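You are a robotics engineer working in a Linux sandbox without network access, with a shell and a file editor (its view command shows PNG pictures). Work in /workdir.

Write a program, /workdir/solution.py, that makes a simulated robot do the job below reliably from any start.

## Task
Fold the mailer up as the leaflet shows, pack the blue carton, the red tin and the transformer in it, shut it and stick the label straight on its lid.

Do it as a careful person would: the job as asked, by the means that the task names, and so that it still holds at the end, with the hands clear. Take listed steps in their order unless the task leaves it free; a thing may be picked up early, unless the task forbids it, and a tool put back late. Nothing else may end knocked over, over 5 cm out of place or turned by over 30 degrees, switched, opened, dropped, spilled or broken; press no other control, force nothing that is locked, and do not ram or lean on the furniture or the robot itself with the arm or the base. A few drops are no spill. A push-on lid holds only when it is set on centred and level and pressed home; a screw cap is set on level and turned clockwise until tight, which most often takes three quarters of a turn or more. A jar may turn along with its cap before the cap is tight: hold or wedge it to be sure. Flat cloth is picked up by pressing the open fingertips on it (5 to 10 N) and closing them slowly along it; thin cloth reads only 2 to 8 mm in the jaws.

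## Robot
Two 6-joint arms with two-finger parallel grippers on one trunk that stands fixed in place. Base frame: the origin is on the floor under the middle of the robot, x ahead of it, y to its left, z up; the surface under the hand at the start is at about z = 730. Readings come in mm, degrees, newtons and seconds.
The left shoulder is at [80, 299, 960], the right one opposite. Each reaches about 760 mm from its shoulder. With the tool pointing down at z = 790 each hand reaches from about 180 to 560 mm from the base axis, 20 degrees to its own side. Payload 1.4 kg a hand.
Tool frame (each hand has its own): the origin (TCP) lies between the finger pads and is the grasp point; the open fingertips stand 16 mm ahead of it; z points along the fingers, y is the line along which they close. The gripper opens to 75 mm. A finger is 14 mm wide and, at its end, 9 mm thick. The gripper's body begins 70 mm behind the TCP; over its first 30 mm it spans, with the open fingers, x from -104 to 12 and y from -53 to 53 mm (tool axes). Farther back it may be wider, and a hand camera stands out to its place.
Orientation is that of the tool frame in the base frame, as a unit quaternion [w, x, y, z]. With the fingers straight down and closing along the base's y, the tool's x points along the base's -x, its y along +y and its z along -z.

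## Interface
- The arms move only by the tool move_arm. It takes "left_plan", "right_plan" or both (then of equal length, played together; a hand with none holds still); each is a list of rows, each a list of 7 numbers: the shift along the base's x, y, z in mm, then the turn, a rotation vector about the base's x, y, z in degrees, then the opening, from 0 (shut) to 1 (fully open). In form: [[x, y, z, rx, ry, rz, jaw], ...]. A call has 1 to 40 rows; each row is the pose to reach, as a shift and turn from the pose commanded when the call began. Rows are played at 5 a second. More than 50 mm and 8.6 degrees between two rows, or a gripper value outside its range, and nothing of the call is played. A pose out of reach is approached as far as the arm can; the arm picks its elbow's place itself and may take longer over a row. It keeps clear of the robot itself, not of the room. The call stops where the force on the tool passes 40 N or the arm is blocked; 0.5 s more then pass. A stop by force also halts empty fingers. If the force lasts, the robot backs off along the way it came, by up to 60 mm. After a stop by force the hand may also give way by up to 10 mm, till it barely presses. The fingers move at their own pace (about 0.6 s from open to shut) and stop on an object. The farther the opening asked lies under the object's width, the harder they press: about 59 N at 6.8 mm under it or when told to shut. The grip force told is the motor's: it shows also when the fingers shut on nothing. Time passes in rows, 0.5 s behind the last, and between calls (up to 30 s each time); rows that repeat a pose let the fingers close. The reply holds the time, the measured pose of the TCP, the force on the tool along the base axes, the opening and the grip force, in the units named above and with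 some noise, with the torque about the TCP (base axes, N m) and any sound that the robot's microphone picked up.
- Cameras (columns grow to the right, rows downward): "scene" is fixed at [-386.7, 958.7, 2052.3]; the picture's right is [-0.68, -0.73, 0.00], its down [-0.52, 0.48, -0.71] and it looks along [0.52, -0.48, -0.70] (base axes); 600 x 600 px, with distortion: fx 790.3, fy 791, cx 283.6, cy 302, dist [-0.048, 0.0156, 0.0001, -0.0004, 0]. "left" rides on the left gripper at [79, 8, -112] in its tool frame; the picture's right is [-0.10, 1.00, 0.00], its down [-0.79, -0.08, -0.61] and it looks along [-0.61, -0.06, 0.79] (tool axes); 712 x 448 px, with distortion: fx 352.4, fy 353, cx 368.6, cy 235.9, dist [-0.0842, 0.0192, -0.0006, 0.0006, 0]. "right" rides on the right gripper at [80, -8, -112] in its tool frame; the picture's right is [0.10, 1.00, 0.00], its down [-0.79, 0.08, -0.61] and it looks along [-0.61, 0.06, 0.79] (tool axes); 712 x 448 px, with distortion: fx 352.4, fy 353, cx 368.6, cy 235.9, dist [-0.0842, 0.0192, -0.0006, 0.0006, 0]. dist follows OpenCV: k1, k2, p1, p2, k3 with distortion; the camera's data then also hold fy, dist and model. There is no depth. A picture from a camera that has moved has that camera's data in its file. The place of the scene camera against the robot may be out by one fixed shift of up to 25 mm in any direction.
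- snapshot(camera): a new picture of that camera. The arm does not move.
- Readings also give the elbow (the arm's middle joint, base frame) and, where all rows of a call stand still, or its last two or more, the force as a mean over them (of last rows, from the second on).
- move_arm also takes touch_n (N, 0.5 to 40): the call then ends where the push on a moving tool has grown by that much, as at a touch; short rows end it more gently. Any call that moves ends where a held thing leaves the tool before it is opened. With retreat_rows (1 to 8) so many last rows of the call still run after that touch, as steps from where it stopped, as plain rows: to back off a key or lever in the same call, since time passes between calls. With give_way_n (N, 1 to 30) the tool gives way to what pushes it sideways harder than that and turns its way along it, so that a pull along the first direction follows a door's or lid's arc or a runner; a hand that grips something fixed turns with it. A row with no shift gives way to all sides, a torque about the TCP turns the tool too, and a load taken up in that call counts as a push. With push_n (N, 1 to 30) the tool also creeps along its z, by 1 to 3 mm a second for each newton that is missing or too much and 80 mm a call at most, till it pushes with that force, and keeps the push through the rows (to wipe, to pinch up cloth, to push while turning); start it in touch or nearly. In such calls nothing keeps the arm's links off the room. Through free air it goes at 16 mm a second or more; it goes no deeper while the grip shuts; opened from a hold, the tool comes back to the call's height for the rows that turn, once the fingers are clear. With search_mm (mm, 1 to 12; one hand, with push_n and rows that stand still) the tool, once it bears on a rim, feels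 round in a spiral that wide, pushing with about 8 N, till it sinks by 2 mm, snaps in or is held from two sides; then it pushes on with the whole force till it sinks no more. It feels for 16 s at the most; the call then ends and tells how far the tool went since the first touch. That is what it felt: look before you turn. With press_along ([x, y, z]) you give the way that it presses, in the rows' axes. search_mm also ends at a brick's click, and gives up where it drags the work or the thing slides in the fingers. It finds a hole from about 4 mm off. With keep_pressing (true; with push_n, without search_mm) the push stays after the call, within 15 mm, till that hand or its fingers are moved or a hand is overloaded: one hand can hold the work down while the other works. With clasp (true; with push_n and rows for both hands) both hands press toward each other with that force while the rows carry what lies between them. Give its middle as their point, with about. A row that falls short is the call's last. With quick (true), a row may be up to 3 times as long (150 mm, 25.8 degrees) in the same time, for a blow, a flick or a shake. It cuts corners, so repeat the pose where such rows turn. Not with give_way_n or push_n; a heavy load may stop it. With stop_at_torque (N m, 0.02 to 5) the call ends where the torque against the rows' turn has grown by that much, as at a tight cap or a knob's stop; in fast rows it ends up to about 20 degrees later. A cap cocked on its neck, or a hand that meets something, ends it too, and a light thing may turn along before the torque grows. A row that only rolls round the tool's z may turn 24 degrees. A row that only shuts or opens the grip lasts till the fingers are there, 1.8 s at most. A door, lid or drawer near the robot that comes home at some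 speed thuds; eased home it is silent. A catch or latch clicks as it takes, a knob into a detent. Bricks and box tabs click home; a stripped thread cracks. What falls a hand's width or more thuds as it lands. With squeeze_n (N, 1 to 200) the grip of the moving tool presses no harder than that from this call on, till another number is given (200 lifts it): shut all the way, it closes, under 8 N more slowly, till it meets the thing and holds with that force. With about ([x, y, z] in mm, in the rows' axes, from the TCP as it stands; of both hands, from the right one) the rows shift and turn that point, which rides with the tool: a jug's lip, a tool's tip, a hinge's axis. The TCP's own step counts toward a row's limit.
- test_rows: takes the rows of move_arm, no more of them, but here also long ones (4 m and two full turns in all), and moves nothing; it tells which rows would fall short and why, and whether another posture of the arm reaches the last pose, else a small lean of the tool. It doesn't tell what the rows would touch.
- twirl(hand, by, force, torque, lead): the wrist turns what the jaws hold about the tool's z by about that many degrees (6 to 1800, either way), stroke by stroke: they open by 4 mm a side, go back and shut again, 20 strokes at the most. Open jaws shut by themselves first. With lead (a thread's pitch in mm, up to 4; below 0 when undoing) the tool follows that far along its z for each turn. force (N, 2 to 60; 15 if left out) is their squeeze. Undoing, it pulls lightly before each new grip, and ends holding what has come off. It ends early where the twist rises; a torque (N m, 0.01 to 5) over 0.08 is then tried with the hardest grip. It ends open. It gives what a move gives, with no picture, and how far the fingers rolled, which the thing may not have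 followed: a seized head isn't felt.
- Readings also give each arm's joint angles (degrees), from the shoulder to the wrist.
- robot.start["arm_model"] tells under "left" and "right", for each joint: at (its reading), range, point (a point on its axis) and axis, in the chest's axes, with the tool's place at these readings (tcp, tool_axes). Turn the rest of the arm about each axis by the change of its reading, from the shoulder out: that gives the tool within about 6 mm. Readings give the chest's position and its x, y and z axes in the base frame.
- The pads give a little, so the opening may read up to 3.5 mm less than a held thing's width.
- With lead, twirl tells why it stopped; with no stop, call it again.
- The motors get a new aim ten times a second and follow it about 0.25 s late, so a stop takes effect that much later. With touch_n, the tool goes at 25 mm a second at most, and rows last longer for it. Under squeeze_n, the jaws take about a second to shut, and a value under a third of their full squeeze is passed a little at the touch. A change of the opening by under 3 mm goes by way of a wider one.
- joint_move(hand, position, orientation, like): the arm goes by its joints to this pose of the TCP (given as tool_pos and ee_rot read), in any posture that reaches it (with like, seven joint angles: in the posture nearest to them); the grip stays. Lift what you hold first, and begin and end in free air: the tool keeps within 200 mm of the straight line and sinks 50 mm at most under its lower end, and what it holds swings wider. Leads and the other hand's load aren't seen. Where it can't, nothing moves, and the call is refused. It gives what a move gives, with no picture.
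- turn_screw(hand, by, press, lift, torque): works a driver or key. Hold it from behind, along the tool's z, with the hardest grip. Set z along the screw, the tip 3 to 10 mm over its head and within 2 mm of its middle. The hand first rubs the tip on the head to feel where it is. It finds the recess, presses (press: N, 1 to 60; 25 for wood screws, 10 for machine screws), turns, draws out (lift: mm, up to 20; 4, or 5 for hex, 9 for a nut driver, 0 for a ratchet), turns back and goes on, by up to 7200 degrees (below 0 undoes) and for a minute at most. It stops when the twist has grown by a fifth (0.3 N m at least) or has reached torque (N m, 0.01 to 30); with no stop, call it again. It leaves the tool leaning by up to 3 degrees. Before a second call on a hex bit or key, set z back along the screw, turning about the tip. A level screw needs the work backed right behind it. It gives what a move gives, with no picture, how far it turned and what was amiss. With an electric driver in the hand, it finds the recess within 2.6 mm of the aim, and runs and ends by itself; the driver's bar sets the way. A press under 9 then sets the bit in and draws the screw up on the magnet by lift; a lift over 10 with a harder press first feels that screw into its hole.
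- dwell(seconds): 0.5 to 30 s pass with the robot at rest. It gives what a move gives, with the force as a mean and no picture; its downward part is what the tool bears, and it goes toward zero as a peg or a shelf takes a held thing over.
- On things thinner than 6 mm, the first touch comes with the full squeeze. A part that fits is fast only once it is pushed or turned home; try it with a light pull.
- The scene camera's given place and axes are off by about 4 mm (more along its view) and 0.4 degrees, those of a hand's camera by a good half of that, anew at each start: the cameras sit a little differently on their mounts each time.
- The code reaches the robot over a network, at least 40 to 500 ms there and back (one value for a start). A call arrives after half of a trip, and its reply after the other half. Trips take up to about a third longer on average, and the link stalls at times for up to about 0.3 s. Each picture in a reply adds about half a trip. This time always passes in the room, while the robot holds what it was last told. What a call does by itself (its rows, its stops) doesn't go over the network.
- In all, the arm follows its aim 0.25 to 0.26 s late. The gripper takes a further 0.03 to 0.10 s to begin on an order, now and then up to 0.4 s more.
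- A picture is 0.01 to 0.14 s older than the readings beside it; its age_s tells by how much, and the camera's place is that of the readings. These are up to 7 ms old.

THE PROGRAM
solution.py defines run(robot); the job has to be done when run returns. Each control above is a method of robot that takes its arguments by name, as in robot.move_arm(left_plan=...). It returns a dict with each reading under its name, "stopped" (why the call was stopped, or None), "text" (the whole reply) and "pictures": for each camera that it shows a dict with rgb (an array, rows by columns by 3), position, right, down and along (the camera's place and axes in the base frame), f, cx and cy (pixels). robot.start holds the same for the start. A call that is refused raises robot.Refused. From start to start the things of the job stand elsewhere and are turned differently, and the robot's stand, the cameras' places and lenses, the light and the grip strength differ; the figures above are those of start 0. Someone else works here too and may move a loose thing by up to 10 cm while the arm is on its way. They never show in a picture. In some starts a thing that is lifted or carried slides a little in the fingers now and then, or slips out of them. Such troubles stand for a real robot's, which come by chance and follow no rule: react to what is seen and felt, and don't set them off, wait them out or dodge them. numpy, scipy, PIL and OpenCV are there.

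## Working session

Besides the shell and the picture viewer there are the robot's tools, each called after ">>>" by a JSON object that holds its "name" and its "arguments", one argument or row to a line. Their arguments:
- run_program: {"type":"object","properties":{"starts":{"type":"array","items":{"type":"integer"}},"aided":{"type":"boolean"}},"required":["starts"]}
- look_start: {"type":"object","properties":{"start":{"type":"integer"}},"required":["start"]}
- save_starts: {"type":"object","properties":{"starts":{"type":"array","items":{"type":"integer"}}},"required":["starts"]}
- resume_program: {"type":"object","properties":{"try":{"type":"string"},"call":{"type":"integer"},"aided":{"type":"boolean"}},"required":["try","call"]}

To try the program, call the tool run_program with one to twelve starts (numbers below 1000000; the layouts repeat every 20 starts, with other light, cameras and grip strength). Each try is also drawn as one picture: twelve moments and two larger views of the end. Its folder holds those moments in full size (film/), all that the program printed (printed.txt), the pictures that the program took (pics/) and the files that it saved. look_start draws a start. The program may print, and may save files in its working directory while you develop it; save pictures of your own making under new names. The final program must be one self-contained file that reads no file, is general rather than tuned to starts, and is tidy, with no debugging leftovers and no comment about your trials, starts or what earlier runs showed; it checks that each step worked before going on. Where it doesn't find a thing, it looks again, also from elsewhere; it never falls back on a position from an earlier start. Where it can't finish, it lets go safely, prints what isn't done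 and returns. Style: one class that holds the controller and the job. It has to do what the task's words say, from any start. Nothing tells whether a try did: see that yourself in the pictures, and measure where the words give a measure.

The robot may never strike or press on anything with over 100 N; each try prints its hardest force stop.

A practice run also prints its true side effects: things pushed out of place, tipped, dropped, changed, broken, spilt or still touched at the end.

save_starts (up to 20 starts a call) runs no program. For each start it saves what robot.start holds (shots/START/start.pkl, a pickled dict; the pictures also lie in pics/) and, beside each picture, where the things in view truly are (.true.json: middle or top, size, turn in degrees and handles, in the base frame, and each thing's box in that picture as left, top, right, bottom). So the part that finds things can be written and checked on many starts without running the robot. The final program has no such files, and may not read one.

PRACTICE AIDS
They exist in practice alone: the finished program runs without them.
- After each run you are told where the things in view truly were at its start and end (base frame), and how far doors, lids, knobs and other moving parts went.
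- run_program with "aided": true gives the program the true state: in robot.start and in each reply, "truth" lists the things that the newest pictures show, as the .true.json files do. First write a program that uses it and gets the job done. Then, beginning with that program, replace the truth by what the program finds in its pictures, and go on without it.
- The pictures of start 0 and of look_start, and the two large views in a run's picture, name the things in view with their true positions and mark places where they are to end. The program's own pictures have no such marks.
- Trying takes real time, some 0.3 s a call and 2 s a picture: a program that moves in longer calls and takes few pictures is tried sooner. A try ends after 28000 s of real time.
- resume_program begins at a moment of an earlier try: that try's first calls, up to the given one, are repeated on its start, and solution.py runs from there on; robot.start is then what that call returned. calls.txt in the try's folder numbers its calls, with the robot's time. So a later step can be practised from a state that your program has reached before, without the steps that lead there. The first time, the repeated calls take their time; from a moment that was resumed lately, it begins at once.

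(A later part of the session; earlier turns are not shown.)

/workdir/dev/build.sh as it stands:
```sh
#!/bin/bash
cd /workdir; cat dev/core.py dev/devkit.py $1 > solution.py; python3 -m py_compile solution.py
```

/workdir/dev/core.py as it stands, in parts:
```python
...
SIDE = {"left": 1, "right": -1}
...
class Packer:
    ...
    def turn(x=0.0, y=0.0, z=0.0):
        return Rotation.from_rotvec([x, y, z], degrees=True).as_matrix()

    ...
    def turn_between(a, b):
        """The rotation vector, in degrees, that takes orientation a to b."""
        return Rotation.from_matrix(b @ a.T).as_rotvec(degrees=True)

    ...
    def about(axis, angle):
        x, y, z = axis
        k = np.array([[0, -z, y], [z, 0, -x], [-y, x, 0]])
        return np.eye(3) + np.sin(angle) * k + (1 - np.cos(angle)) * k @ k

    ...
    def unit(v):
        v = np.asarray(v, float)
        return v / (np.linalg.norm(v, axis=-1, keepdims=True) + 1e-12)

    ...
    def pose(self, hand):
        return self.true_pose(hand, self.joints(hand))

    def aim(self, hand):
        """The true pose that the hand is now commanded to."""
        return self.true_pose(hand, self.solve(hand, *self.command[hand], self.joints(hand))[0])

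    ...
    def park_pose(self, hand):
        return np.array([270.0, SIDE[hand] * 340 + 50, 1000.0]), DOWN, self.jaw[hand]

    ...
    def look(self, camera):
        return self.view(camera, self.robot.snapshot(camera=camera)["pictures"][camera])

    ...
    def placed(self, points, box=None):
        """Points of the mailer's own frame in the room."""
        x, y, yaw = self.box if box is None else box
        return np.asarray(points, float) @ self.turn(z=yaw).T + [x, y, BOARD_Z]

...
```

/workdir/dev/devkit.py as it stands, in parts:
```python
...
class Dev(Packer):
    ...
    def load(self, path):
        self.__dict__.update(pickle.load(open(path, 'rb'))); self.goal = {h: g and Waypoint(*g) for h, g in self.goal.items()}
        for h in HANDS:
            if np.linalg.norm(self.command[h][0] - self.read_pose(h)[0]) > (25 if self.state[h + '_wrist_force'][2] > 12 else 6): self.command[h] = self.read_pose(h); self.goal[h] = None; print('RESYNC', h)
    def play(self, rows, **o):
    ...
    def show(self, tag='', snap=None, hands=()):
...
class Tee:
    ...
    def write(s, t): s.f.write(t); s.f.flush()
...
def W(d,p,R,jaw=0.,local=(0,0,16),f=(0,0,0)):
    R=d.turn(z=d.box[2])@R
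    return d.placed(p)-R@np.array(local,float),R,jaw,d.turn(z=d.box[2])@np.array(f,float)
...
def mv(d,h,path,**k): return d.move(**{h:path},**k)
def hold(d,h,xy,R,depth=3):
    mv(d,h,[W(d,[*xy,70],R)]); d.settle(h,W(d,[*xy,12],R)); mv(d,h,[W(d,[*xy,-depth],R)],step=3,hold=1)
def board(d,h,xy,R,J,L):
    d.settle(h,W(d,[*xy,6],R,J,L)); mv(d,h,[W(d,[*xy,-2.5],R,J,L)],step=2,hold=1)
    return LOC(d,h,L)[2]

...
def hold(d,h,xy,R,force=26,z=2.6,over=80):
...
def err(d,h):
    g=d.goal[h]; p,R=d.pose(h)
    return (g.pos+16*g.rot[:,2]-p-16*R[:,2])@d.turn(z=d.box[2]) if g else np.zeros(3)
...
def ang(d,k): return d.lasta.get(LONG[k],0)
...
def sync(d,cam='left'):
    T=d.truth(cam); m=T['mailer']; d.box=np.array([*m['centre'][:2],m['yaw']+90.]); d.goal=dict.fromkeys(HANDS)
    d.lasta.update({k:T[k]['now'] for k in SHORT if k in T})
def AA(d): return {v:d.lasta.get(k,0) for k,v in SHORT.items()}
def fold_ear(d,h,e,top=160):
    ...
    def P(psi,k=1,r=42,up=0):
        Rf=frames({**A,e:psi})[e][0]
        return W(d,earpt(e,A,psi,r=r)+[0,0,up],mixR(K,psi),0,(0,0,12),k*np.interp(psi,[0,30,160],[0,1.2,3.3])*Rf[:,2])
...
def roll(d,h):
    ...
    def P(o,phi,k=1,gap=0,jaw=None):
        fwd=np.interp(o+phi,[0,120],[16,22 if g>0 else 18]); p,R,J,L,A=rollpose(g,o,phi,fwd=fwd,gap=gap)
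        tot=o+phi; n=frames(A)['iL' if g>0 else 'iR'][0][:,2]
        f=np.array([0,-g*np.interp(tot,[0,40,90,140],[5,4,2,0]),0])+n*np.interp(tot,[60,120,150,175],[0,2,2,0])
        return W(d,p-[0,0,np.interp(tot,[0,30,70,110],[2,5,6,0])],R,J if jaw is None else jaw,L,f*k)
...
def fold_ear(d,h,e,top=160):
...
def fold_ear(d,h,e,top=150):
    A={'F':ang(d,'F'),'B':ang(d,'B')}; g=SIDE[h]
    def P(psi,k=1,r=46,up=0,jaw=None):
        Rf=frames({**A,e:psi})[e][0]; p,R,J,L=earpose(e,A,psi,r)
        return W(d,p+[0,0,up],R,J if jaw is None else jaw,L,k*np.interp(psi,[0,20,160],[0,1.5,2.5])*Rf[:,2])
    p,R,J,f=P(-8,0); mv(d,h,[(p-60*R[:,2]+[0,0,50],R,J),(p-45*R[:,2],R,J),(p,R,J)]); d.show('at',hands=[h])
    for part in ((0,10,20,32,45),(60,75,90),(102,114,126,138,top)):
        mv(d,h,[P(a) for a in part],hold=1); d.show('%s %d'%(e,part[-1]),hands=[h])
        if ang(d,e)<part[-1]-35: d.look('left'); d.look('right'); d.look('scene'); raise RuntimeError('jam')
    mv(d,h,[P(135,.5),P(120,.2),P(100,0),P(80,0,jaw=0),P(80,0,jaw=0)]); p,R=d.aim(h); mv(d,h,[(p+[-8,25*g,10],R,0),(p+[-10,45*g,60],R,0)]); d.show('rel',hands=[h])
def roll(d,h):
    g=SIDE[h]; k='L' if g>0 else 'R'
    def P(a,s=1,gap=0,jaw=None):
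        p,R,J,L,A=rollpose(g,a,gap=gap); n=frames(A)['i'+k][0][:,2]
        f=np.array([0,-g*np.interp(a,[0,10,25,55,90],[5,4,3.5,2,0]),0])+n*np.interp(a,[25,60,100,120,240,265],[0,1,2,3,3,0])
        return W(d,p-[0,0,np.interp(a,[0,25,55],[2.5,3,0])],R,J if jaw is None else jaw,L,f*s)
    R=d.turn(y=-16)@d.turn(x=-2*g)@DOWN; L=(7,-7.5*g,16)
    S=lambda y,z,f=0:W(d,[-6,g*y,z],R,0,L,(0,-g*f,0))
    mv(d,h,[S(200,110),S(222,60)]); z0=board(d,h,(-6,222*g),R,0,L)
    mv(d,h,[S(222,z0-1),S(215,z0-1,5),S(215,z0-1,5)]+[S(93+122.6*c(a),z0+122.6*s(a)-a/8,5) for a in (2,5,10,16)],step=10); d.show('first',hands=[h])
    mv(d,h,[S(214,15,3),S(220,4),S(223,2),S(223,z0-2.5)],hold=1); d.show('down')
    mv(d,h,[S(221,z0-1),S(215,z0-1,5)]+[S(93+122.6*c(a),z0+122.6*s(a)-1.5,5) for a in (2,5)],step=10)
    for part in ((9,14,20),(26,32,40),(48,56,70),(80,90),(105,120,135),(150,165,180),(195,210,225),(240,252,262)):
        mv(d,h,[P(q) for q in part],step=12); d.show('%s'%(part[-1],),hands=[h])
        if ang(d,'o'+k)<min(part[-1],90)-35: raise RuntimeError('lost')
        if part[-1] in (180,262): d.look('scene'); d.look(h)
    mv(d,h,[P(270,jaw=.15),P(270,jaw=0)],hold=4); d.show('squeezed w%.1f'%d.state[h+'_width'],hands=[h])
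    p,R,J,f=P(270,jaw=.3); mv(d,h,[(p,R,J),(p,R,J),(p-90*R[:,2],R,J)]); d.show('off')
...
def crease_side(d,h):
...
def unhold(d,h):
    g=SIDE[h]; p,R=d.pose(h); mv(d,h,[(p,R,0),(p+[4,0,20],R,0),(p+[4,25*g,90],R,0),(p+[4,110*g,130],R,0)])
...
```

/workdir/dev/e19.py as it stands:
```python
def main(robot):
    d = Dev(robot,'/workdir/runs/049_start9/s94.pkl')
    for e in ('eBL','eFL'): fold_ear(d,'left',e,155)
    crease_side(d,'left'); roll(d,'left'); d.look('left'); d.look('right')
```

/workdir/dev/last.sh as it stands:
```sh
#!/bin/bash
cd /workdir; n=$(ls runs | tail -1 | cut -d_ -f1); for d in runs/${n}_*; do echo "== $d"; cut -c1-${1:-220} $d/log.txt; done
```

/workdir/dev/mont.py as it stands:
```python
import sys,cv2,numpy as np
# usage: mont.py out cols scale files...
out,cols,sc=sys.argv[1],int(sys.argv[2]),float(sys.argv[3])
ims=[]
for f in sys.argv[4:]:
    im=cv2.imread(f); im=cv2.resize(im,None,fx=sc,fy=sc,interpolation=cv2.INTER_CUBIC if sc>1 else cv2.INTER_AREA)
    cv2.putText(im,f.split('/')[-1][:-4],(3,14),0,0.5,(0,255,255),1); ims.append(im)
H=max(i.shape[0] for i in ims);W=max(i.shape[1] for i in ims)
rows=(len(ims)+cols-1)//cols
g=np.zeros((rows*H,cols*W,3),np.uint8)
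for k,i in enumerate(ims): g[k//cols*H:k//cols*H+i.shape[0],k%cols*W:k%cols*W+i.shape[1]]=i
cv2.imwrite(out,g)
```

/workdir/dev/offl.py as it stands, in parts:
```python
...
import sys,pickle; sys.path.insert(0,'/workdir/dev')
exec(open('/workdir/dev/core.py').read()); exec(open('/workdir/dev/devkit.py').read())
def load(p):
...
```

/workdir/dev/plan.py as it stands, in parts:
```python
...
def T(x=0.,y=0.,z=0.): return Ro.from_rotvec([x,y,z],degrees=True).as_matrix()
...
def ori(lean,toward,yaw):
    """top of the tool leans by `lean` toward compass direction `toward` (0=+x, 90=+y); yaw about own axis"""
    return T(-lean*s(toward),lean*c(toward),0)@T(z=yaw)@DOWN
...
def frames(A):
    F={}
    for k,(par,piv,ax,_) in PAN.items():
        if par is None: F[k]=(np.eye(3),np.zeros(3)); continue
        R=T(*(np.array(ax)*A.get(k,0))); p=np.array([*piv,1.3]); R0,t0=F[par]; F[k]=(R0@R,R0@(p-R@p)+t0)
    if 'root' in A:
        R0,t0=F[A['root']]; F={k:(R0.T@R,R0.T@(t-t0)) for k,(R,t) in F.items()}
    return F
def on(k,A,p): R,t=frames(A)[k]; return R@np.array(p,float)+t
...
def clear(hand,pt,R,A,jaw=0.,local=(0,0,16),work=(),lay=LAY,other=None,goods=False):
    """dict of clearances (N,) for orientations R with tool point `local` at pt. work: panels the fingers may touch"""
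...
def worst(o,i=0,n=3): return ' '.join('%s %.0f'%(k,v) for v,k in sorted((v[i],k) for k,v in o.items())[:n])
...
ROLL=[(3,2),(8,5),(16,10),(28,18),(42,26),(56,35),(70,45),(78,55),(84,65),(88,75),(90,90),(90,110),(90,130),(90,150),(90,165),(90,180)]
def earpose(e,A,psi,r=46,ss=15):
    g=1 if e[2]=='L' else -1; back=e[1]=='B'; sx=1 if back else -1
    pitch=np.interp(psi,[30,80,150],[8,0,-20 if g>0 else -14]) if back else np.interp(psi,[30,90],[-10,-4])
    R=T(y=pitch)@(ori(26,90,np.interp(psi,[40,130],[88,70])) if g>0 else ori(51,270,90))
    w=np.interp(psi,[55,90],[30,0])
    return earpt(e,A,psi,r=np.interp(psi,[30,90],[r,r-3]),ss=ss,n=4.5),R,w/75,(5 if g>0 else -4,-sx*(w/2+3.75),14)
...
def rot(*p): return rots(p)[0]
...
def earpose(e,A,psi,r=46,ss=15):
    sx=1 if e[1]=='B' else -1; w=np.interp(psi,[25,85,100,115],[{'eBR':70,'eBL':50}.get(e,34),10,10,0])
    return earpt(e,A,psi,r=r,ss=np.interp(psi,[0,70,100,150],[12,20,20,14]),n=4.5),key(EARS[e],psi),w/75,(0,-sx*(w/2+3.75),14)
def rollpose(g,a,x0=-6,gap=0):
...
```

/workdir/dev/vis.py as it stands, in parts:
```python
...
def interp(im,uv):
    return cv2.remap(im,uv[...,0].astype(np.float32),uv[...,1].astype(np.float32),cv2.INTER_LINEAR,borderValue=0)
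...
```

View /workdir/pics/m.png

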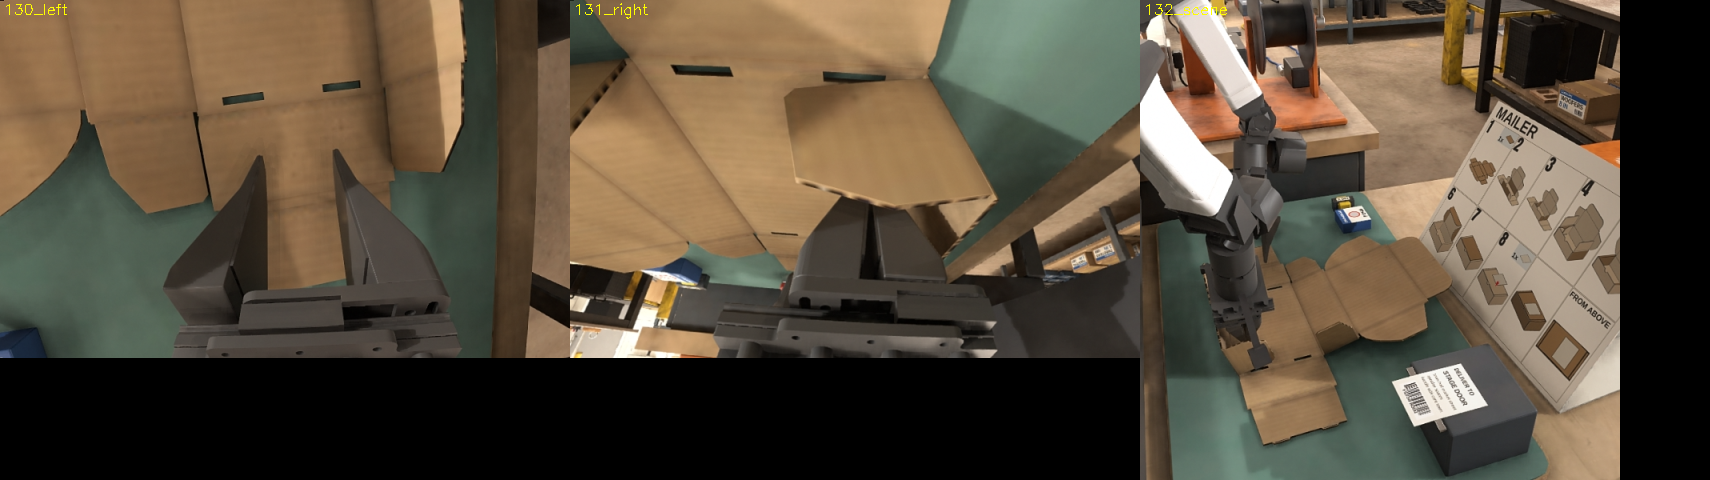

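```bash
cd /workdir; cat >> dev/devkit.py <<'E'
def via(d,h,R,J=0):
    """R: world orientation"""
    p=d.placed([0,SIDE[h]*245,185]); R0=d.aim(h)[1]
    if np.linalg.norm(d.turn_between(R0,R))<50: return []
    return [(p,R0,J),(p,R,J)]
def hold_floor(d,h):
    g=SIDE[h]; R=rot(-2,21*g,-86*g); v=via(d,h,d.turn(z=d.box[2])@R)
    if v: mv(d,h,v)
    hold(d,h,(-41,47*g),R,over=130); d.show('held',hands=[h])
E
python3 - <<'E'
s=open('/workdir/dev/devkit.py').read()
s=s.replace("mv(d,h,[(p-60*R[:,2]+[0,0,50],R,J),(p-45*R[:,2],R,J),(p,R,J)]); d.show('at'","mv(d,h,via(d,h,R,J)+[(p-60*R[:,2]+[0,20*g,50],R,J),(p-45*R[:,2],R,J),(p-12*R[:,2],R,J),(p,R,J)]); d.show('at'")
s=s.replace("mv(d,h,[S(200,110),S(222,60)]); z0=board(d,h,(-6,222*g),R,0,L)\n    def T","mv(d,h,via(d,h,S(0,0)[1])+[S(222,110),S(222,60)]); z0=board(d,h,(-6,222*g),R,0,L)\n    def T")
open('/workdir/dev/devkit.py','w').write(s)
E
dev/build.sh dev/e19.py
```

```text
(no output)
```

>>> {"name": "resume_program", "arguments": {
  "try": "049_start9",
  "call": 94,
  "aided": true
}}

```text
start 9: the program ran to its end; ended at 195 s after 5 calls; force stops 0; side effects: spares box is still touched; picture: runs/051_start9/film.png
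truly, at the start (base frame, mm): mailer middle [324.0, 65.0, 742.0], turned -90.0 degrees; blue carton middle [545.0, 303.0, 752.0], turned 91.0 degrees; mailer inside top [328.0, 65.0, 744.0], turned -90.0 degrees; red tin middle [370.0, 329.0, 751.0], turned -144.0 degrees; transformer middle [545.0, 369.0, 752.0], turned 177.0 degrees; label middle [492.0, -210.0, 816.0], turned -90.0 degrees; mailer right front ear middle [237.0, -51.0, 742.0], turned to -0.0 degrees (shut 90.0, open 0.0); mailer right outer wall middle [324.0, -58.0, 742.0], turned to 0.0 degrees (shut 90.0, open 0.0); mailer right wall top middle [324.0, -90.0, 742.0], turned to -0.0 degrees (shut 90.0, open 0.0); mailer right inner wall middle [324.0, -122.0, 742.0], turned to -0.0 degrees (shut 90.0, open 0.0); mailer left inner wall middle [324.0, 252.0, 742.0], turned to -0.0 degrees (shut 90.0, open 0.0); mailer front wall middle [236.0, 65.0, 742.0], turned to 0.0 degrees (shut 90.0, open 0.0); mailer left wall top middle [324.0, 220.0, 742.0], turned to -0.0 degrees (shut 90.0, open 0.0); mailer right back ear middle [411.0, -51.0, 742.0], turned to 0.0 degrees (shut 90.0, open 0.0); mailer left outer wall middle [324.0, 187.0, 742.0], turned to 0.0 degrees (shut 90.0, open 0.0); packing board middle [394.0, 65.0, 735.0], turned -90.0 degrees
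truly, at the end (base frame, mm): mailer middle [335.0, 57.0, 742.0], turned -88.0 degrees; blue carton middle [545.0, 303.0, 752.0], turned 91.0 degrees; mailer inside top [339.0, 57.0, 744.0], turned -88.0 degrees; red tin middle [370.0, 329.0, 751.0], turned -144.0 degrees; transformer middle [545.0, 369.0, 752.0], turned 177.0 degrees; label middle [492.0, -210.0, 816.0], turned -90.0 degrees; mailer left outer wall middle [330.0, 179.0, 743.0], turned to 0.4 degrees (shut 90.0, open 0.0); mailer left wall top middle [329.0, 211.0, 743.0], turned to 1.0 degrees (shut 90.0, open 0.0); mailer right front ear middle [296.0, -36.0, 777.0], turned to 87.1 degrees (shut 90.0, open 0.0); mailer front wall middle [267.0, 54.0, 770.0], turned to 73.1 degrees (shut 90.0, open 0.0); mailer left inner wall middle [328.0, 243.0, 744.0], turned to 0.0 degrees (shut 90.0, open 0.0); mailer left front ear middle [263.0, 170.0, 769.0], turned to -0.1 degrees (shut 90.0, open 0.0); mailer left back ear middle [415.0, 176.0, 752.0], turned to -0.8 degrees (shut 90.0, open 0.0); mailer right outer wall middle [339.0, -66.0, 743.0], turned to 0.2 degrees (shut 90.0, open 0.0); packing board middle [394.0, 65.0, 735.0], turned -90.0 degrees; mailer right wall top middle [340.0, -98.0, 743.0], turned to -0.0 degrees (shut 90.0, open 0.0)
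truly, parts that move: mailer right front ear turns from 90 (shut) to 0 (open) degrees: -0 at the start, -0 to 87.1 on the way, 87.1 at the end; mailer right outer wall turns from 90 (shut) to 0 (open) degrees: 0 at the start, 0 to 0.2 on the way, 0.2 at the end; mailer right wall top turns from 90 (shut) to 0 (open) degrees: -0 at the start, -0 to -0 on the way, -0 at the end; mailer right inner wall turns from 90 (shut) to 0 (open) degrees: -0 at the start, -0 to -0 on the way, -0 at the end; mailer left inner wall turns from 90 (shut) to 0 (open) degrees: -0 at the start, -0 to -0 on the way, 0 at the end; mailer front wall turns from 90 (shut) to 0 (open) degrees: 0 at the start, 0 to 73.1 on the way, 73.1 at the end; mailer left wall top turns from 90 (shut) to 0 (open) degrees: -0 at the start, -0 to 1 on the way, 1 at the end; mailer right back ear turns from 90 (shut) to 0 (open) degrees: 0 at the start, 0 to 78.8 on the way, 78.7 at the end
```

```bash
cd /workdir; dev/last.sh
```

```text
== runs/051_start9
at #95 M(335,57,742) y2 t0 eBL=-0.5 l err[-18.1  -5.    0.6] F[0.8 1.4 3. ]
eBL 45 #96 B=20.2 l err[ 3.7  0.4 -1.6] F[ 2.4  0.9 -1.6]
Traceback (most recent call last):
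  File "solution.py", line 509, in run
    try: main(robot)
  File "solution.py", line 750, in main
    for e in ('eBL','eFL'): fold_ear(d,'left',e,155)
  File "solution.py", line 678, in fold_ear
    if ang(d,e)<part[-1]-35: d.look('left'); d.look('right'); d.look('scene'); raise RuntimeError('jam')
RuntimeError: jam

real 15 s
```

```bash
cd /workdir; ls runs/051_start9/film; python3 dev/mont.py pics/m.png 3 0.7 $(ls runs/051_start9/film/*.png | sed -n '1p;3p;5p;7p;9p;12p'); cat dev/offl.py
```

```text
00_180s.png
01_180s.png
02_193s.png
03_193s.png
04_193s.png
05_193s.png
06_195s.png
07_195s.png
08_195s.png
09_195s.png
10_195s.png
11_195s.png
# offline access to a saved dev state
import sys,pickle; sys.path.insert(0,'/workdir/dev')
exec(open('/workdir/dev/core.py').read()); exec(open('/workdir/dev/devkit.py').read())
def load(p):
    d=Dev.__new__(Dev); d.load(p); return d
```

View /workdir/pics/m.png

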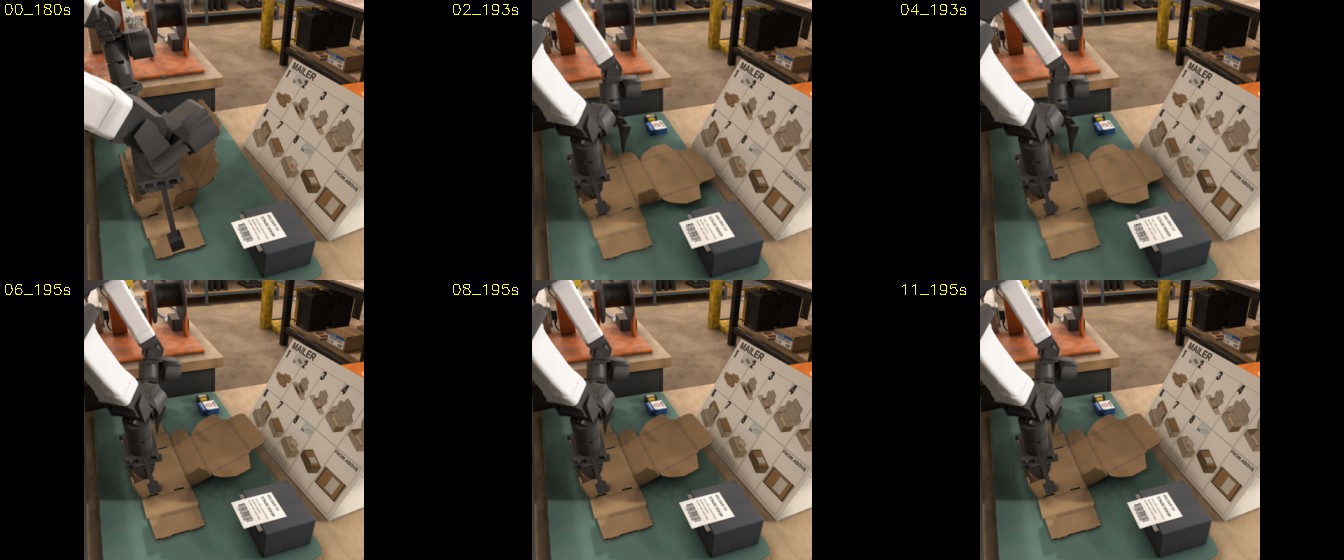

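```bash
cd /workdir; python3 - <<'E'
s=open('/workdir/dev/devkit.py').read()
s=s.replace("mv(d,h,via(d,h,R,J)+[(p-60*R[:,2]+[0,20*g,50],R,J),(p-45*R[:,2],R,J),(p-12*R[:,2],R,J),(p,R,J)]); d.show('at'",
"sx=1 if e[1]=='B' else -1; mv(d,h,via(d,h,R,J)+[(p+[sx*25,70*g,100],R,J),(p+[sx*28,40*g,45],R,J),(p+[sx*12,8*g,8],R,J),(p,R,J)]); d.show('at'")
open('/workdir/dev/devkit.py','w').write(s)
E
dev/build.sh dev/e19.py
```

```text
(no output)
```

>>> {"name": "resume_program", "arguments": {
  "try": "049_start9",
  "call": 94,
  "aided": true
}}

```text
start 9: the program ran to its end; ended at 244 s after 25 calls; force stops 1, the hardest at 45 N; side effects: spares box is still touched; spares box left side is still touched; spares box left inner is still touched; picture: runs/052_start9/film.png
truly, at the start (base frame, mm): mailer middle [324.0, 65.0, 742.0], turned -90.0 degrees; blue carton middle [545.0, 303.0, 752.0], turned 91.0 degrees; mailer inside top [328.0, 65.0, 744.0], turned -90.0 degrees; red tin middle [370.0, 329.0, 751.0], turned -144.0 degrees; transformer middle [545.0, 369.0, 752.0], turned 177.0 degrees; label middle [492.0, -210.0, 816.0], turned -90.0 degrees; mailer right front ear middle [237.0, -51.0, 742.0], turned to -0.0 degrees (shut 90.0, open 0.0); mailer right outer wall middle [324.0, -58.0, 742.0], turned to 0.0 degrees (shut 90.0, open 0.0); mailer right wall top middle [324.0, -90.0, 742.0], turned to -0.0 degrees (shut 90.0, open 0.0); mailer right inner wall middle [324.0, -122.0, 742.0], turned to -0.0 degrees (shut 90.0, open 0.0); mailer left inner wall middle [324.0, 252.0, 742.0], turned to -0.0 degrees (shut 90.0, open 0.0); mailer front wall middle [236.0, 65.0, 742.0], turned to 0.0 degrees (shut 90.0, open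 0.0); mailer left wall top middle [324.0, 220.0, 742.0], turned to -0.0 degrees (shut 90.0, open 0.0); mailer right back ear middle [411.0, -51.0, 742.0], turned to 0.0 degrees (shut 90.0, open 0.0); mailer left outer wall middle [324.0, 187.0, 742.0], turned to 0.0 degrees (shut 90.0, open 0.0); packing board middle [394.0, 65.0, 735.0], turned -90.0 degrees
truly, at the end (base frame, mm): mailer middle [334.0, 57.0, 742.0], turned -87.0 degrees; mailer inside top [338.0, 57.0, 744.0], turned -87.0 degrees; red tin middle [370.0, 329.0, 751.0], turned -144.0 degrees; label middle [492.0, -210.0, 816.0], turned -90.0 degrees; mailer left wall top middle [329.0, 147.0, 804.0], turned to 14.8 degrees (shut 90.0, open 0.0); mailer left inner wall middle [330.0, 122.0, 793.0], turned to 102.9 degrees (shut 90.0, open 0.0); mailer left outer wall middle [329.0, 149.0, 772.0], turned to 92.0 degrees (shut 90.0, open 0.0); mailer left front ear middle [285.0, 143.0, 777.0], turned to 94.9 degrees (shut 90.0, open 0.0); mailer right front ear middle [294.0, -36.0, 777.0], turned to 87.0 degrees (shut 90.0, open 0.0); mailer front wall middle [265.0, 54.0, 769.0], turned to 70.2 degrees (shut 90.0, open 0.0); mailer left back ear middle [375.0, 147.0, 778.0], turned to 94.4 degrees (shut 90.0, open 0.0); mailer right outer wall middle [340.0, -65.0, 743.0], turned to 0.2 degrees (shut 90.0, open 0.0); mailer right back ear middle [385.0, -35.0, 778.0], turned to 78.7 degrees (shut 90.0, open 0.0); packing board middle [394.0, 65.0, 735.0], turned -90.0 degrees; mailer back wall middle [404.0, 61.0, 769.0], turned to 66.3 degrees (shut 90.0, open 0.0); mailer right wall top middle [341.0, -97.0, 743.0], turned to -0.0 degrees (shut 90.0, open 0.0)
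truly, parts that move: mailer right front ear turns from 90 (shut) to 0 (open) degrees: -0 at the start, -0 to 87.1 on the way, 87 at the end; mailer right outer wall turns from 90 (shut) to 0 (open) degrees: 0 at the start, 0 to 0.2 on the way, 0.2 at the end; mailer right wall top turns from 90 (shut) to 0 (open) degrees: -0 at the start, -0 to -0 on the way, -0 at the end; mailer right inner wall turns from 90 (shut) to 0 (open) degrees: -0 at the start, -0 to -0 on the way, -0 at the end; mailer left inner wall turns from 90 (shut) to 0 (open) degrees: -0 at the start, -0 to 102.9 on the way, 102.9 at the end; mailer front wall turns from 90 (shut) to 0 (open) degrees: 0 at the start, 0 to 73.5 on the way, 70.2 at the end; mailer left wall top turns from 90 (shut) to 0 (open) degrees: -0 at the start, -0 to 46.5 on the way, 14.8 at the end; mailer right back ear turns from 90 (shut) to 0 (open) degrees: 0 at the start, 0 to 78.8 on the way, 78.7 at the end
```

```bash
cd /workdir; dev/last.sh
```

```text
== runs/052_start9
at #95 eBL=3.1 l err[-2.1 -1.6 -0.6] F[-0.1  0.   1.2]
eBL 45 #96 B=71.5 eBL=50.2 l err[ 0.9 -1.   0.1] F[ 2.5  0.8 -1.8]
eBL 90 #97 eBL=93.5 l err[ 1.1  1.2 -0.4] F[ 1.5  0.9 -1. ]
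eBL 155 #98 B=68.3 lid=0.7 eBL=156 l err[-4.1  0.2 -2.1] F[-1.1  1.4  2.7]
rel #100 eBL=79.7 l err[ 1.3 -0.8  2.2] F[ 0.7  0.5 -1.7]
at #101 B=65.9 l err[ 1.4  0.2 -1.8] F[-1.9  0.6  2.6]
eFL 45 #102 F=73.2 eFL=40.7 l err[ 1.2 -1.4  1. ] F[-1.3  0.8 -1.8]
eFL 90 #103 eFL=95.6 l err[ 0.3  1.8 -1.9] F[-0.3  1.2  0.5]
eFL 155 #104 eFL=166 l err[ 4.7 -0.1 -0.4] F[0.4 1.5 1.6]
rel #106 F=70.6 eFL=85.7 l err[ 0.1 -0.1  1.8] F[ 0.6  0.  -1.6]
first #110 M(333,58,742) y3 t0 oL=8.7 tL=5.8 iL=5.2 l err[0.4 3.7 0. ] F[-0.2  2.6 -1.9]
down #111 oL=0.1 tL=0.9 iL=1
second #112 M(333,57,742) y3 t0 oL=8.4 tL=44.1 iL=14.9 l err[ 0.7  0.2 -0.8] F[ 0.3  3.  -0.5]
back #113 oL=0.4 tL=19.5 iL=1.1 l err[ 0.9 -1.  -0.6] F[ 0.9 -0.9 -0.4]
under #114 M(333,58,742) y3 t0 tL=21.6 iL=2.2 l err[ 0.7 -4.   2.1] F[-0.3  6.   0.9]
(60, 40) #115 M(333,57,742) y3 t0 oL=58.5 tL=36.4 iL=7.6 l err[-0.7  1.6 -0.9] F[1.5 2.5 0.5]
(85, 55) #116 eFL=87.8 eBL=87.4 oL=85.5 tL=43.8 iL=10.2 l err[ 1.3  0.8 -1. ] F[-0.6  1.   3.7]
(85, 90) #117 eFL=97.5 eBL=98.6 oL=90.7 tL=46.5 iL=38.9 l err[ 2.1  3.4 -2.3] F[-1.   1.   5.4]
(85, 115) #118 M(334,57,742) y3 t0 eFL=99.6 oL=93.4 tL=20.9 iL=92.9 l err[-0.2  3.2 -2.4] F[-1.3  4.  11.1]
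   ! 243.5 stops so far: 1, the hardest at 45 N | stopped in row 2 (left hand): the force on the tool passed its limit at 45 N (the readings are from after the stop); the commanded pose is now the measured one
ABORT #119 eFL=94.9 eBL=94.5 oL=92 tL=15.2 iL=102 l err[ -1.3   5.5 -13.2] F[-7.3 11.6 21.3] r err[ 0.2 -0.8 -1.9] F[-0.1 -1.8  7.2]
9, in run
    try: main(robot)
  File "solution.py", line 751, in main
    crease_side(d,'left'); roll(d,'left'); d.look('left'); d.look('right')
  File "solution.py", line 734, in roll
    mv(d,h,[P(*q) for q in part],step=12); d.show('%s'%(part[-1],),hands=[h])
  File "solution.py", line 521, in mv
    def mv(d,h,path,**k): return d.move(**{h:path},**k)
  File "solution.py", line 172, in move
    if not self.play(rows[:40], **options):
  File "solution.py", line 600, in play2
    ok=_play(self,rows,**o)
  File "solution.py", line 478, in play
    if not ok and getattr(self,'strict',True) and 'touch_n' not in o: self.show('ABORT', hands=HANDS); raise RuntimeError('stop')
RuntimeError: stop

real 74 s
```

```bash
cd /workdir
cat > dev/p11.py <<'E'
from plan import *
for sig in (52,44,38):
  for f in (80,135,147):
    A={'F':f,'B':40}; p=on('F',A,(-97.5,25,0)); R=T(y=f-90)@ori(sig,270,90)
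    print('F',sig,f,worst(clear('right',p,R,A,.03,(0,1.3,16),work={'F':0}),0,5))
for sig in (32,25):
  for b in (72,130,148):
    A={'F':87,'B':b}; p=on('eBL',A,(95,108,1.3)); R=T(y=90-b)@ori(sig,90,90)
    print('B',sig,b,worst(clear('left',p,R,A,.03,(0,0,16),work={'eBL':0},goods=True),0,5), on('flap',A,(284,0,0)))
E
cd dev; python3 p11.py
```

```text
F 52 80 eFR -6 F 7 shelf 18 oR 37 tR 37
F 52 135 eFR -6 F 7 oR 20 tR 21 joint 21
F 52 147 lid -32 joint -32 wR -7 eFR -6 flap -0
F 44 80 F 7 eFR 12 shelf 18 floor 48 boardf 53
F 44 135 joint -32 F 7 eFR 12 lid 12 flap 16
F 44 147 joint -32 lid -30 flap -7 B 1 wR 6
F 38 80 F 7 shelf 18 eFR 24 floor 49 boardf 55
F 38 135 joint -32 F 7 lid 8 flap 11 eFR 24
F 38 147 joint -32 lid -30 flap -12 B 1 F 7
B 32 72 wL 3 eBL 7 lid 12 flap 12 goods 17 [129.8   0.  214.9]
B 32 130 goods -1 wL 3 eBL 7 board 11 lid 12 [-84.6   0.  174.5]
B 32 148 joint -31 shelf -24 board -13 goods -8 iL -7 [-131.1    0.   121.6]
B 25 72 flap -8 wL 1 eBL 7 lid 11 joint 19 [129.8   0.  214.9]
B 25 130 flap -8 wL 1 eBL 7 lid 11 eFL 11 [-84.6   0.  174.5]
B 25 148 joint -38 shelf -28 eFL -10 flap -8 board -5 [-131.1    0.   121.6]
```

```bash
cd /workdir; python3 - <<'E'
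s=open('/workdir/dev/plan.py').read()
s=s.replace("def earpose(e,A,psi,r=46,ss=15):\n    sx=1","def earpose(e,A,psi,r=46,ss=0):\n    sx=1").replace("ss=np.interp(psi,[0,70,100,150],[12,20,20,14]),n=4.5)","ss=ss+np.interp(psi,[0,70,100,150],[12,20,21,19]),n=4.5)")
open('/workdir/dev/plan.py','w').write(s)
s=open('/workdir/dev/devkit.py').read()
s=s.replace("mv(d,h,[P(135,.5),P(120,.2),P(100,0),P(80,0,jaw=0),P(80,0,jaw=0)])","u=-10*(g>0); mv(d,h,[P(140,.5,up=u*.2,jaw=0),P(125,.3,up=u*.7,jaw=0),P(110,.1,up=u,jaw=0),P(95,0,up=u,jaw=0),P(78,0,up=u,jaw=0),P(78,0,up=u,jaw=0)])")
open('/workdir/dev/devkit.py','w').write(s)
E
cat >> dev/devkit.py <<'E'
def front_wall(d,top=144):
    h='right'; y=25
    def G(b,f,jaw=0,depth=14,out=0):
        over=max(0,f-122); A={'root':'B','B':b,'F':f}; jaw=max(jaw,(3+over*.45)/75 if over else 0)
        p=on('F',A,(-117.5+depth-out*.7,y-out*.7,0)); n=frames(A)['F'][0][:,2]
        return W(d,p,d.turn(y=b+f-over-90)@ori(52,270,90),jaw,(0,max(1.3,37.5*jaw),16),(3*n-[0,0,4])*min(1,over/10))
    mv(d,h,[G(52,3,1),G(52,3,.6),G(52,3,.25)]); mv(d,h,[G(52,3,0)],hold=3); d.show('pinched w%.1f'%d.state[h+'_width'],hands=[h])
    p,R=d.pose('left'); mv(d,'left',[(p,R,0),(p-30*R[:,2],R,0),(p-100*R[:,2]+[0,40,40],R,0)]); d.show('off',hands=[h])
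    for part in (((45,12),(35,28),(25,45),(15,63),(6,80),(0,90)),((0,100),(0,112),(0,122)),((0,127),(0,132),(0,138),(0,top))):
        mv(d,h,[G(b,f) for b,f in part]); d.show('%s'%(part[-1],),hands=[h])
    d.state=d.robot.dwell(seconds=8); d.show('held',hands=[h]); d.look('scene')
    mv(d,h,[G(0,f) for f in (138,130,123)]+[G(0,f,.08) for f in (112,100,90)]+[G(0,84,.2),G(0,82,.2),G(0,82,.2,out=50),G(0,85,.2,out=110)]); d.show('released',hands=[h])
    mv(d,h,[d.park_pose(h)]); d.show('F',snap='scene')
def back_wall(d,top=145):
    h='left'
    def E(B,a,jaw,out=0,ss=42):
        over=max(0,a-122); jaw=max(jaw,(3+over*.45)/75 if over else 0); n=frames({'B':B})['B'][0][:,2]
        p=on('eBL',{'B':B},(59+ss,108+out,1.3-1.3*(over>0)))
        return W(d,p,d.turn(y=90-a+over)@ori(32,90,90),jaw,(0,-37.5*jaw*(over>0),16),(3*n-[0,0,4])*min(1,over/10))
    q=E(40,80,1,60); mv(d,h,via(d,h,q[1],1)+[(q[0]+[0,0,60],*q[1:]),E(45,72,.8,40),E(45,72,.8,0)],hold=1); d.show('straddle',hands=[h])
    mv(d,h,[E(45,72,.5),E(45,72,.3),E(50,72,.2),E(56,72,.14),E(62,72,.1),E(68,72,.06),E(72,72,0)],hold=3); d.show('pinched w%.1f'%d.state[h+'_width'],hands=[h])
    for part in ((80,90,100,111,122),(127,132,138,top)):
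        mv(d,h,[E(a,a,0) for a in part]); d.show('%s'%(part[-1],),hands=[h])
    d.state=d.robot.dwell(seconds=8); d.show('held',hands=[h]); d.look('scene')
    mv(d,h,[E(a,a,0) for a in (138,130,123,118,110,100,90,80)]+[E(78,78,.2),E(78,78,.4),E(78,78,.4,70)]); d.show('released',hands=[h])
E
cat > dev/e19.py <<'E'
def main(robot):
    d = Dev(robot,'/workdir/runs/038_start9/s57.pkl')
    front_wall(d); sync(d,'right'); back_wall(d); sync(d); print(d.box,AA(d))
    if min(ang(d,'F'),ang(d,'B'))<78 or max(ang(d,'F'),ang(d,'B'))>91: return
    hold_floor(d,'left')
    for e in ('eBR','eFR'): fold_ear(d,'right',e,155)
    unhold(d,'left'); p,R=d.aim('right'); mv(d,'right',[(p+[0,-20,60],R,0)]); hold_floor(d,'right')
    for e in ('eBL','eFL'): fold_ear(d,'left',e,155)
    crease_side(d,'left'); roll(d,'left'); d.look('left'); d.look('right')
E
dev/build.sh dev/e19.py
```

```text
(no output)
```

>>> {"name": "resume_program", "arguments": {
  "try": "038_start9",
  "call": 57,
  "aided": true
}}

```text
start 9: the program ran to its end; ended at 120 s after 13 calls; force stops 0; side effects: none; picture: runs/053_start9/film.png
truly, at the start (base frame, mm): mailer middle [324.0, 65.0, 742.0], turned -90.0 degrees; blue carton middle [545.0, 303.0, 752.0], turned 91.0 degrees; mailer inside top [328.0, 65.0, 744.0], turned -90.0 degrees; red tin middle [370.0, 329.0, 751.0], turned -144.0 degrees; transformer middle [545.0, 369.0, 752.0], turned 177.0 degrees; label middle [492.0, -210.0, 816.0], turned -90.0 degrees; mailer right front ear middle [237.0, -51.0, 742.0], turned to -0.0 degrees (shut 90.0, open 0.0); mailer right outer wall middle [324.0, -58.0, 742.0], turned to 0.0 degrees (shut 90.0, open 0.0); mailer right wall top middle [324.0, -90.0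, 742.0], turned to -0.0 degrees (shut 90.0, open 0.0); mailer right inner wall middle [324.0, -122.0, 742.0], turned to -0.0 degrees (shut 90.0, open 0.0); mailer left inner wall middle [324.0, 252.0, 742.0], turned to -0.0 degrees (shut 90.0, open 0.0); mailer front wall middle [236.0, 65.0, 742.0], turned to 0.0 degrees (shut 90.0, open 0.0); mailer left wall top middle [324.0, 220.0, 742.0], turned to -0.0 degrees (shut 90.0, open 0.0); mailer right back ear middle [411.0, -51.0, 742.0], turned to 0.0 degrees (shut 90.0, open 0.0); mailer left outer wall middle [324.0, 187.0, 742.0], turned to 0.0 degrees (shut 90.0, open 0.0); packing board middle [394.0, 65.0, 735.0], turned -90.0 degrees
truly, at the end (base frame, mm): mailer middle [330.0, 65.0, 742.0], turned -90.0 degrees; blue carton middle [545.0, 303.0, 752.0], turned 91.0 degrees; mailer inside top [334.0, 65.0, 744.0], turned -90.0 degrees; transformer middle [545.0, 369.0, 752.0], turned 177.0 degrees; label middle [492.0, -210.0, 816.0], turned -90.0 degrees; mailer left inner wall middle [331.0, 252.0, 743.0], turned to -0.0 degrees (shut 90.0, open 0.0); mailer left wall top middle [331.0, 220.0, 743.0], turned to -0.0 degrees (shut 90.0, open 0.0); mailer left front ear middle [265.0, 182.0, 769.0], turned to -0.1 degrees (shut 90.0, open 0.0); mailer left outer wall middle [330.0, 188.0, 743.0], turned to 0.1 degrees (shut 90.0, open 0.0); mailer left back ear middle [411.0, 181.0, 760.0], turned to -0.1 degrees (shut 90.0, open 0.0); mailer left lid wing middle [480.0, 168.0, 816.0], turned to 0.6 degrees (shut 90.0, open 0.0); mailer front wall middle [264.0, 66.0, 770.0], turned to 76.3 degrees (shut 90.0, open 0.0); mailer back wall middle [412.0, 65.0, 761.0], turned to 38.9 degrees (shut 90.0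, open 0.0); mailer right inner wall middle [329.0, -121.0, 743.0], turned to -0.0 degrees (shut 90.0, open 0.0); mailer lid middle [479.0, 65.0, 815.0], turned to -0.2 degrees (shut 90.0, open 0.0); packing board middle [394.0, 65.0, 735.0], turned -90.0 degrees
truly, parts that move: mailer right front ear turns from 90 (shut) to 0 (open) degrees: -0 at the start, -4.1 to -0 on the way, -1.1 at the end; mailer right outer wall turns from 90 (shut) to 0 (open) degrees: 0 at the start, 0 to 1 on the way, 0.2 at the end; mailer right wall top turns from 90 (shut) to 0 (open) degrees: -0 at the start, -0 to -0 on the way, -0 at the end; mailer right inner wall turns from 90 (shut) to 0 (open) degrees: -0 at the start, -0 to -0 on the way, -0 at the end; mailer left inner wall turns from 90 (shut) to 0 (open) degrees: -0 at the start, -0 to -0 on the way, -0 at the end; mailer front wall turns from 90 (shut) to 0 (open) degrees: 0 at the start, 0 to 129.5 on the way, 76.3 at the end; mailer left wall top turns from 90 (shut) to 0 (open) degrees: -0 at the start, -0 to -0 on the way, -0 at the end; mailer right back ear turns from 90 (shut) to 0 (open) degrees: 0 at the start, 0 to 0 on the way, 0 at the end
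```

```bash
cd /workdir; dev/last.sh
```

```text
== runs/053_start9
RESYNC left
pinched w2.1 #59 M(348,63,789) y0 t52 B=51.4 r err[0.6 0.6 0.7] F[ 0.5 -0.7  0.3]
off #60 M(349,64,790) y1 t52 eFR=-3.6 oL=0.6 oR=1 r err[ 0.6 -0.2  0.1] F[-0.5 -0.9  1.5]
(0, 90) #61 M(328,66,743) y0 t1 F=86.5 B=39.9 r err[-3.3 -1.5 -2.3] F[-2.  -1.4  2.9]
(0, 122) #62 M(329,66,743) y0 t0 F=119 r err[-5.6 -2.1 -1.8] F[-1.3 -1.7  2. ]
(0, 144) #63 M(329,66,742) y0 t0 F=128 eFR=-1.2 r err[ 2.9  0.6 -0. ] F[-5.2 -0.3  7. ]
held #64 F=130 r err[2.5 0.6 0.2] F[-4.1  0.6  5.8]
released #66 M(330,65,742) y0 t0 F=76.3 oR=0.2 r err[-1.6 -0.9  0.5] F[ 1.5  2.5 -0.6]
F #68 B=38.9 lid=-0.2
   ! 120.3 left SHORT: row 16 (row 16: joint 4 at its end (1 is at the shoulder); short by 3.0 mm and 7.0 degrees)
ABORT #70  l err[  89.3 -147.1 -114.8] F[-2.5 -0.9  0.5] r err[0. 0. 0.] F[-1.2  0.2 -1.8]
main
    front_wall(d); sync(d,'right'); back_wall(d); sync(d); print(d.box,AA(d))
  File "solution.py", line 767, in back_wall
    q=E(40,80,1,60); mv(d,h,via(d,h,q[1],1)+[(q[0]+[0,0,60],*q[1:]),E(45,72,.8,40),E(45,72,.8,0)],hold=1); d.show('straddle',hands=[h])
  File "solution.py", line 521, in mv
    def mv(d,h,path,**k): return d.move(**{h:path},**k)
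  File "solution.py", line 172, in move
    if not self.play(rows[:40], **options):
  File "solution.py", line 600, in play2
    ok=_play(self,rows,**o)
  File "solution.py", line 478, in play
    if not ok and getattr(self,'strict',True) and 'touch_n' not in o: self.show('ABORT', hands=HANDS); raise RuntimeError('stop')
RuntimeError: stop

real 36 s
```

```bash
cd /workdir; cat >> dev/devkit.py <<'E'
def upright(R):
    a=np.cross(R[:,2],[0,0,-1]); return Packer.about(Packer.unit(a),np.arccos(-R[2,2]))@R
def via(d,h,R,J=0):
    p=d.placed([0,SIDE[h]*245,165]); R0=d.aim(h)[1]
    if np.linalg.norm(d.turn_between(upright(R0),upright(R)))<50: return []
    return [(p,upright(R0),J),(p,upright(R),J)]
def follow(d,h):
    e=err(d,h); d.box=d.box-[e[0],e[1],0]; d.goal[h]=None; print('  box',d.box)
E
python3 - <<'E'
s=open('/workdir/dev/devkit.py').read()
s=s.replace("return W(d,p,d.turn(y=b+f-over-90)@ori(52,270,90),jaw,(0,max(1.3,37.5*jaw),16),(3*n-[0,0,4])*min(1,over/10))","return W(d,p+[over*.2,0,0],d.turn(y=b+f-over-90)@ori(52,270,90),jaw,(0,max(1.3,37.5*jaw),16),np.array([4,0,-6])*min(1,over/8))")
s=s.replace("return W(d,p,d.turn(y=90-a+over)@ori(32,90,90),jaw,(0,-37.5*jaw*(over>0),16),(3*n-[0,0,4])*min(1,over/10))","return W(d,p-[over*.2,0,0],d.turn(y=90-a+over)@ori(32,90,90),jaw,(0,-37.5*jaw*(over>0),16),np.array([-4,0,-6])*min(1,over/8))")
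s=s.replace("mv(d,h,[G(b,f) for b,f in part]); d.show('%s'%(part[-1],),hands=[h])\n    d.state=d.robot.dwell(seconds=8); d.show('held',hands=[h]); d.look('scene')\n    mv(d,h,[G(0,f) for f in (138","mv(d,h,[G(b,f) for b,f in part]); d.show('%s'%(part[-1],),hands=[h])\n        if part[-1][1]==122: follow(d,h)\n    d.state=d.robot.dwell(seconds=8); d.show('held',hands=[h])\n    mv(d,h,[G(0,f) for f in (138")
s=s.replace("mv(d,h,[E(a,a,0) for a in part]); d.show('%s'%(part[-1],),hands=[h])\n    d.state=d.robot.dwell(seconds=8); d.show('held',hands=[h]); d.look('scene')\n    mv(d,h,[E(a,a,0) for a in (138","mv(d,h,[E(a,a,0) for a in part]); d.show('%s'%(part[-1],),hands=[h])\n        if part[-1]==122: follow(d,h)\n    d.state=d.robot.dwell(seconds=8); d.show('held',hands=[h])\n    mv(d,h,[E(a,a,0) for a in (138")
s=s.replace("> (25 if self.state[h + '_wrist_force'][2] > 12 else 6)","> (60 if self.state[h + '_wrist_force'][2] > 12 else 8)")
open('/workdir/dev/devkit.py','w').write(s)
E
grep -c "follow(d,h)" dev/devkit.py; dev/build.sh dev/e19.py
```

```text
3
```

>>> {"name": "resume_program", "arguments": {
  "try": "038_start9",
  "call": 57,
  "aided": true
}}

```text
start 9: the program ran to its end; ended at 148 s after 19 calls; force stops 0; side effects: none; picture: runs/054_start9/film.png
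truly, at the start (base frame, mm): mailer middle [324.0, 65.0, 742.0], turned -90.0 degrees; blue carton middle [545.0, 303.0, 752.0], turned 91.0 degrees; mailer inside top [328.0, 65.0, 744.0], turned -90.0 degrees; red tin middle [370.0, 329.0, 751.0], turned -144.0 degrees; transformer middle [545.0, 369.0, 752.0], turned 177.0 degrees; label middle [492.0, -210.0, 816.0], turned -90.0 degrees; mailer right front ear middle [237.0, -51.0, 742.0], turned to -0.0 degrees (shut 90.0, open 0.0); mailer right outer wall middle [324.0, -58.0, 742.0], turned to 0.0 degrees (shut 90.0, open 0.0); mailer right wall top middle [324.0, -90.0, 742.0], turned to -0.0 degrees (shut 90.0, open 0.0); mailer right inner wall middle [324.0, -122.0, 742.0], turned to -0.0 degrees (shut 90.0, open 0.0); mailer left inner wall middle [324.0, 252.0, 742.0], turned to -0.0 degrees (shut 90.0, open 0.0); mailer front wall middle [236.0, 65.0, 742.0], turned to 0.0 degrees (shut 90.0, open 0.0); mailer left wall top middle [324.0, 220.0, 742.0], turned to -0.0 degrees (shut 90.0, open 0.0); mailer right back ear middle [411.0, -51.0, 742.0], turned to 0.0 degrees (shut 90.0, open 0.0); mailer left outer wall middle [324.0, 187.0, 742.0], turned to 0.0 degrees (shut 90.0, open 0.0); packing board middle [394.0, 65.0, 735.0], turned -90.0 degrees
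truly, at the end (base frame, mm): mailer middle [325.0, 56.0, 742.0], turned -88.0 degrees; blue carton middle [545.0, 303.0, 752.0], turned 91.0 degrees; mailer inside top [329.0, 56.0, 744.0], turned -88.0 degrees; red tin middle [370.0, 329.0, 751.0], turned -144.0 degrees; transformer middle [545.0, 369.0, 752.0], turned 177.0 degrees; label middle [492.0, -210.0, 816.0], turned -90.0 degrees; mailer left back ear middle [388.0, 174.0, 769.0], turned to -1.5 degrees (shut 90.0, open 0.0); mailer left inner wall middle [319.0, 242.0, 743.0], turned to 0.0 degrees (shut 90.0, open 0.0); mailer left wall top middle [320.0, 211.0, 743.0], turned to 0.9 degrees (shut 90.0, open 0.0); mailer left lid wing middle [407.0, 162.0, 856.0], turned to 0.3 degrees (shut 90.0, open 0.0); mailer left outer wall middle [321.0, 178.0, 743.0], turned to 0.0 degrees (shut 90.0, open 0.0); mailer left front ear middle [258.0, 170.0, 770.0], turned to -0.9 degrees (shut 90.0, open 0.0); mailer back wall middle [391.0, 58.0, 771.0], turned to 76.8 degrees (shut 90.0, open 0.0); packing board middle [394.0, 65.0, 735.0], turned -90.0 degrees; mailer lid middle [410.0, 58.0, 855.0], turned to 0.1 degrees (shut 90.0, open 0.0); mailer front wall middle [261.0, 54.0, 771.0], turned to 80.6 degrees (shut 90.0, open 0.0)
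truly, parts that move: mailer right front ear turns from 90 (shut) to 0 (open) degrees: -0 at the start, -4.3 to -0 on the way, -1.4 at the end; mailer right outer wall turns from 90 (shut) to 0 (open) degrees: 0 at the start, 0 to 1.1 on the way, 0 at the end; mailer right wall top turns from 90 (shut) to 0 (open) degrees: -0 at the start, -0 to -0 on the way, -0 at the end; mailer right inner wall turns from 90 (shut) to 0 (open) degrees: -0 at the start, -0 to -0 on the way, -0 at the end; mailer left inner wall turns from 90 (shut) to 0 (open) degrees: -0 at the start, -0 to -0 on the way, 0 at the end; mailer front wall turns from 90 (shut) to 0 (open) degrees: 0 at the start, 0 to 137.7 on the way, 80.6 at the end; mailer left wall top turns from 90 (shut) to 0 (open) degrees: -0 at the start, -0 to 0.9 on the way, 0.9 at the end; mailer right back ear turns from 90 (shut) to 0 (open) degrees: 0 at the start, 0 to 0 on the way, 0 at the end
```

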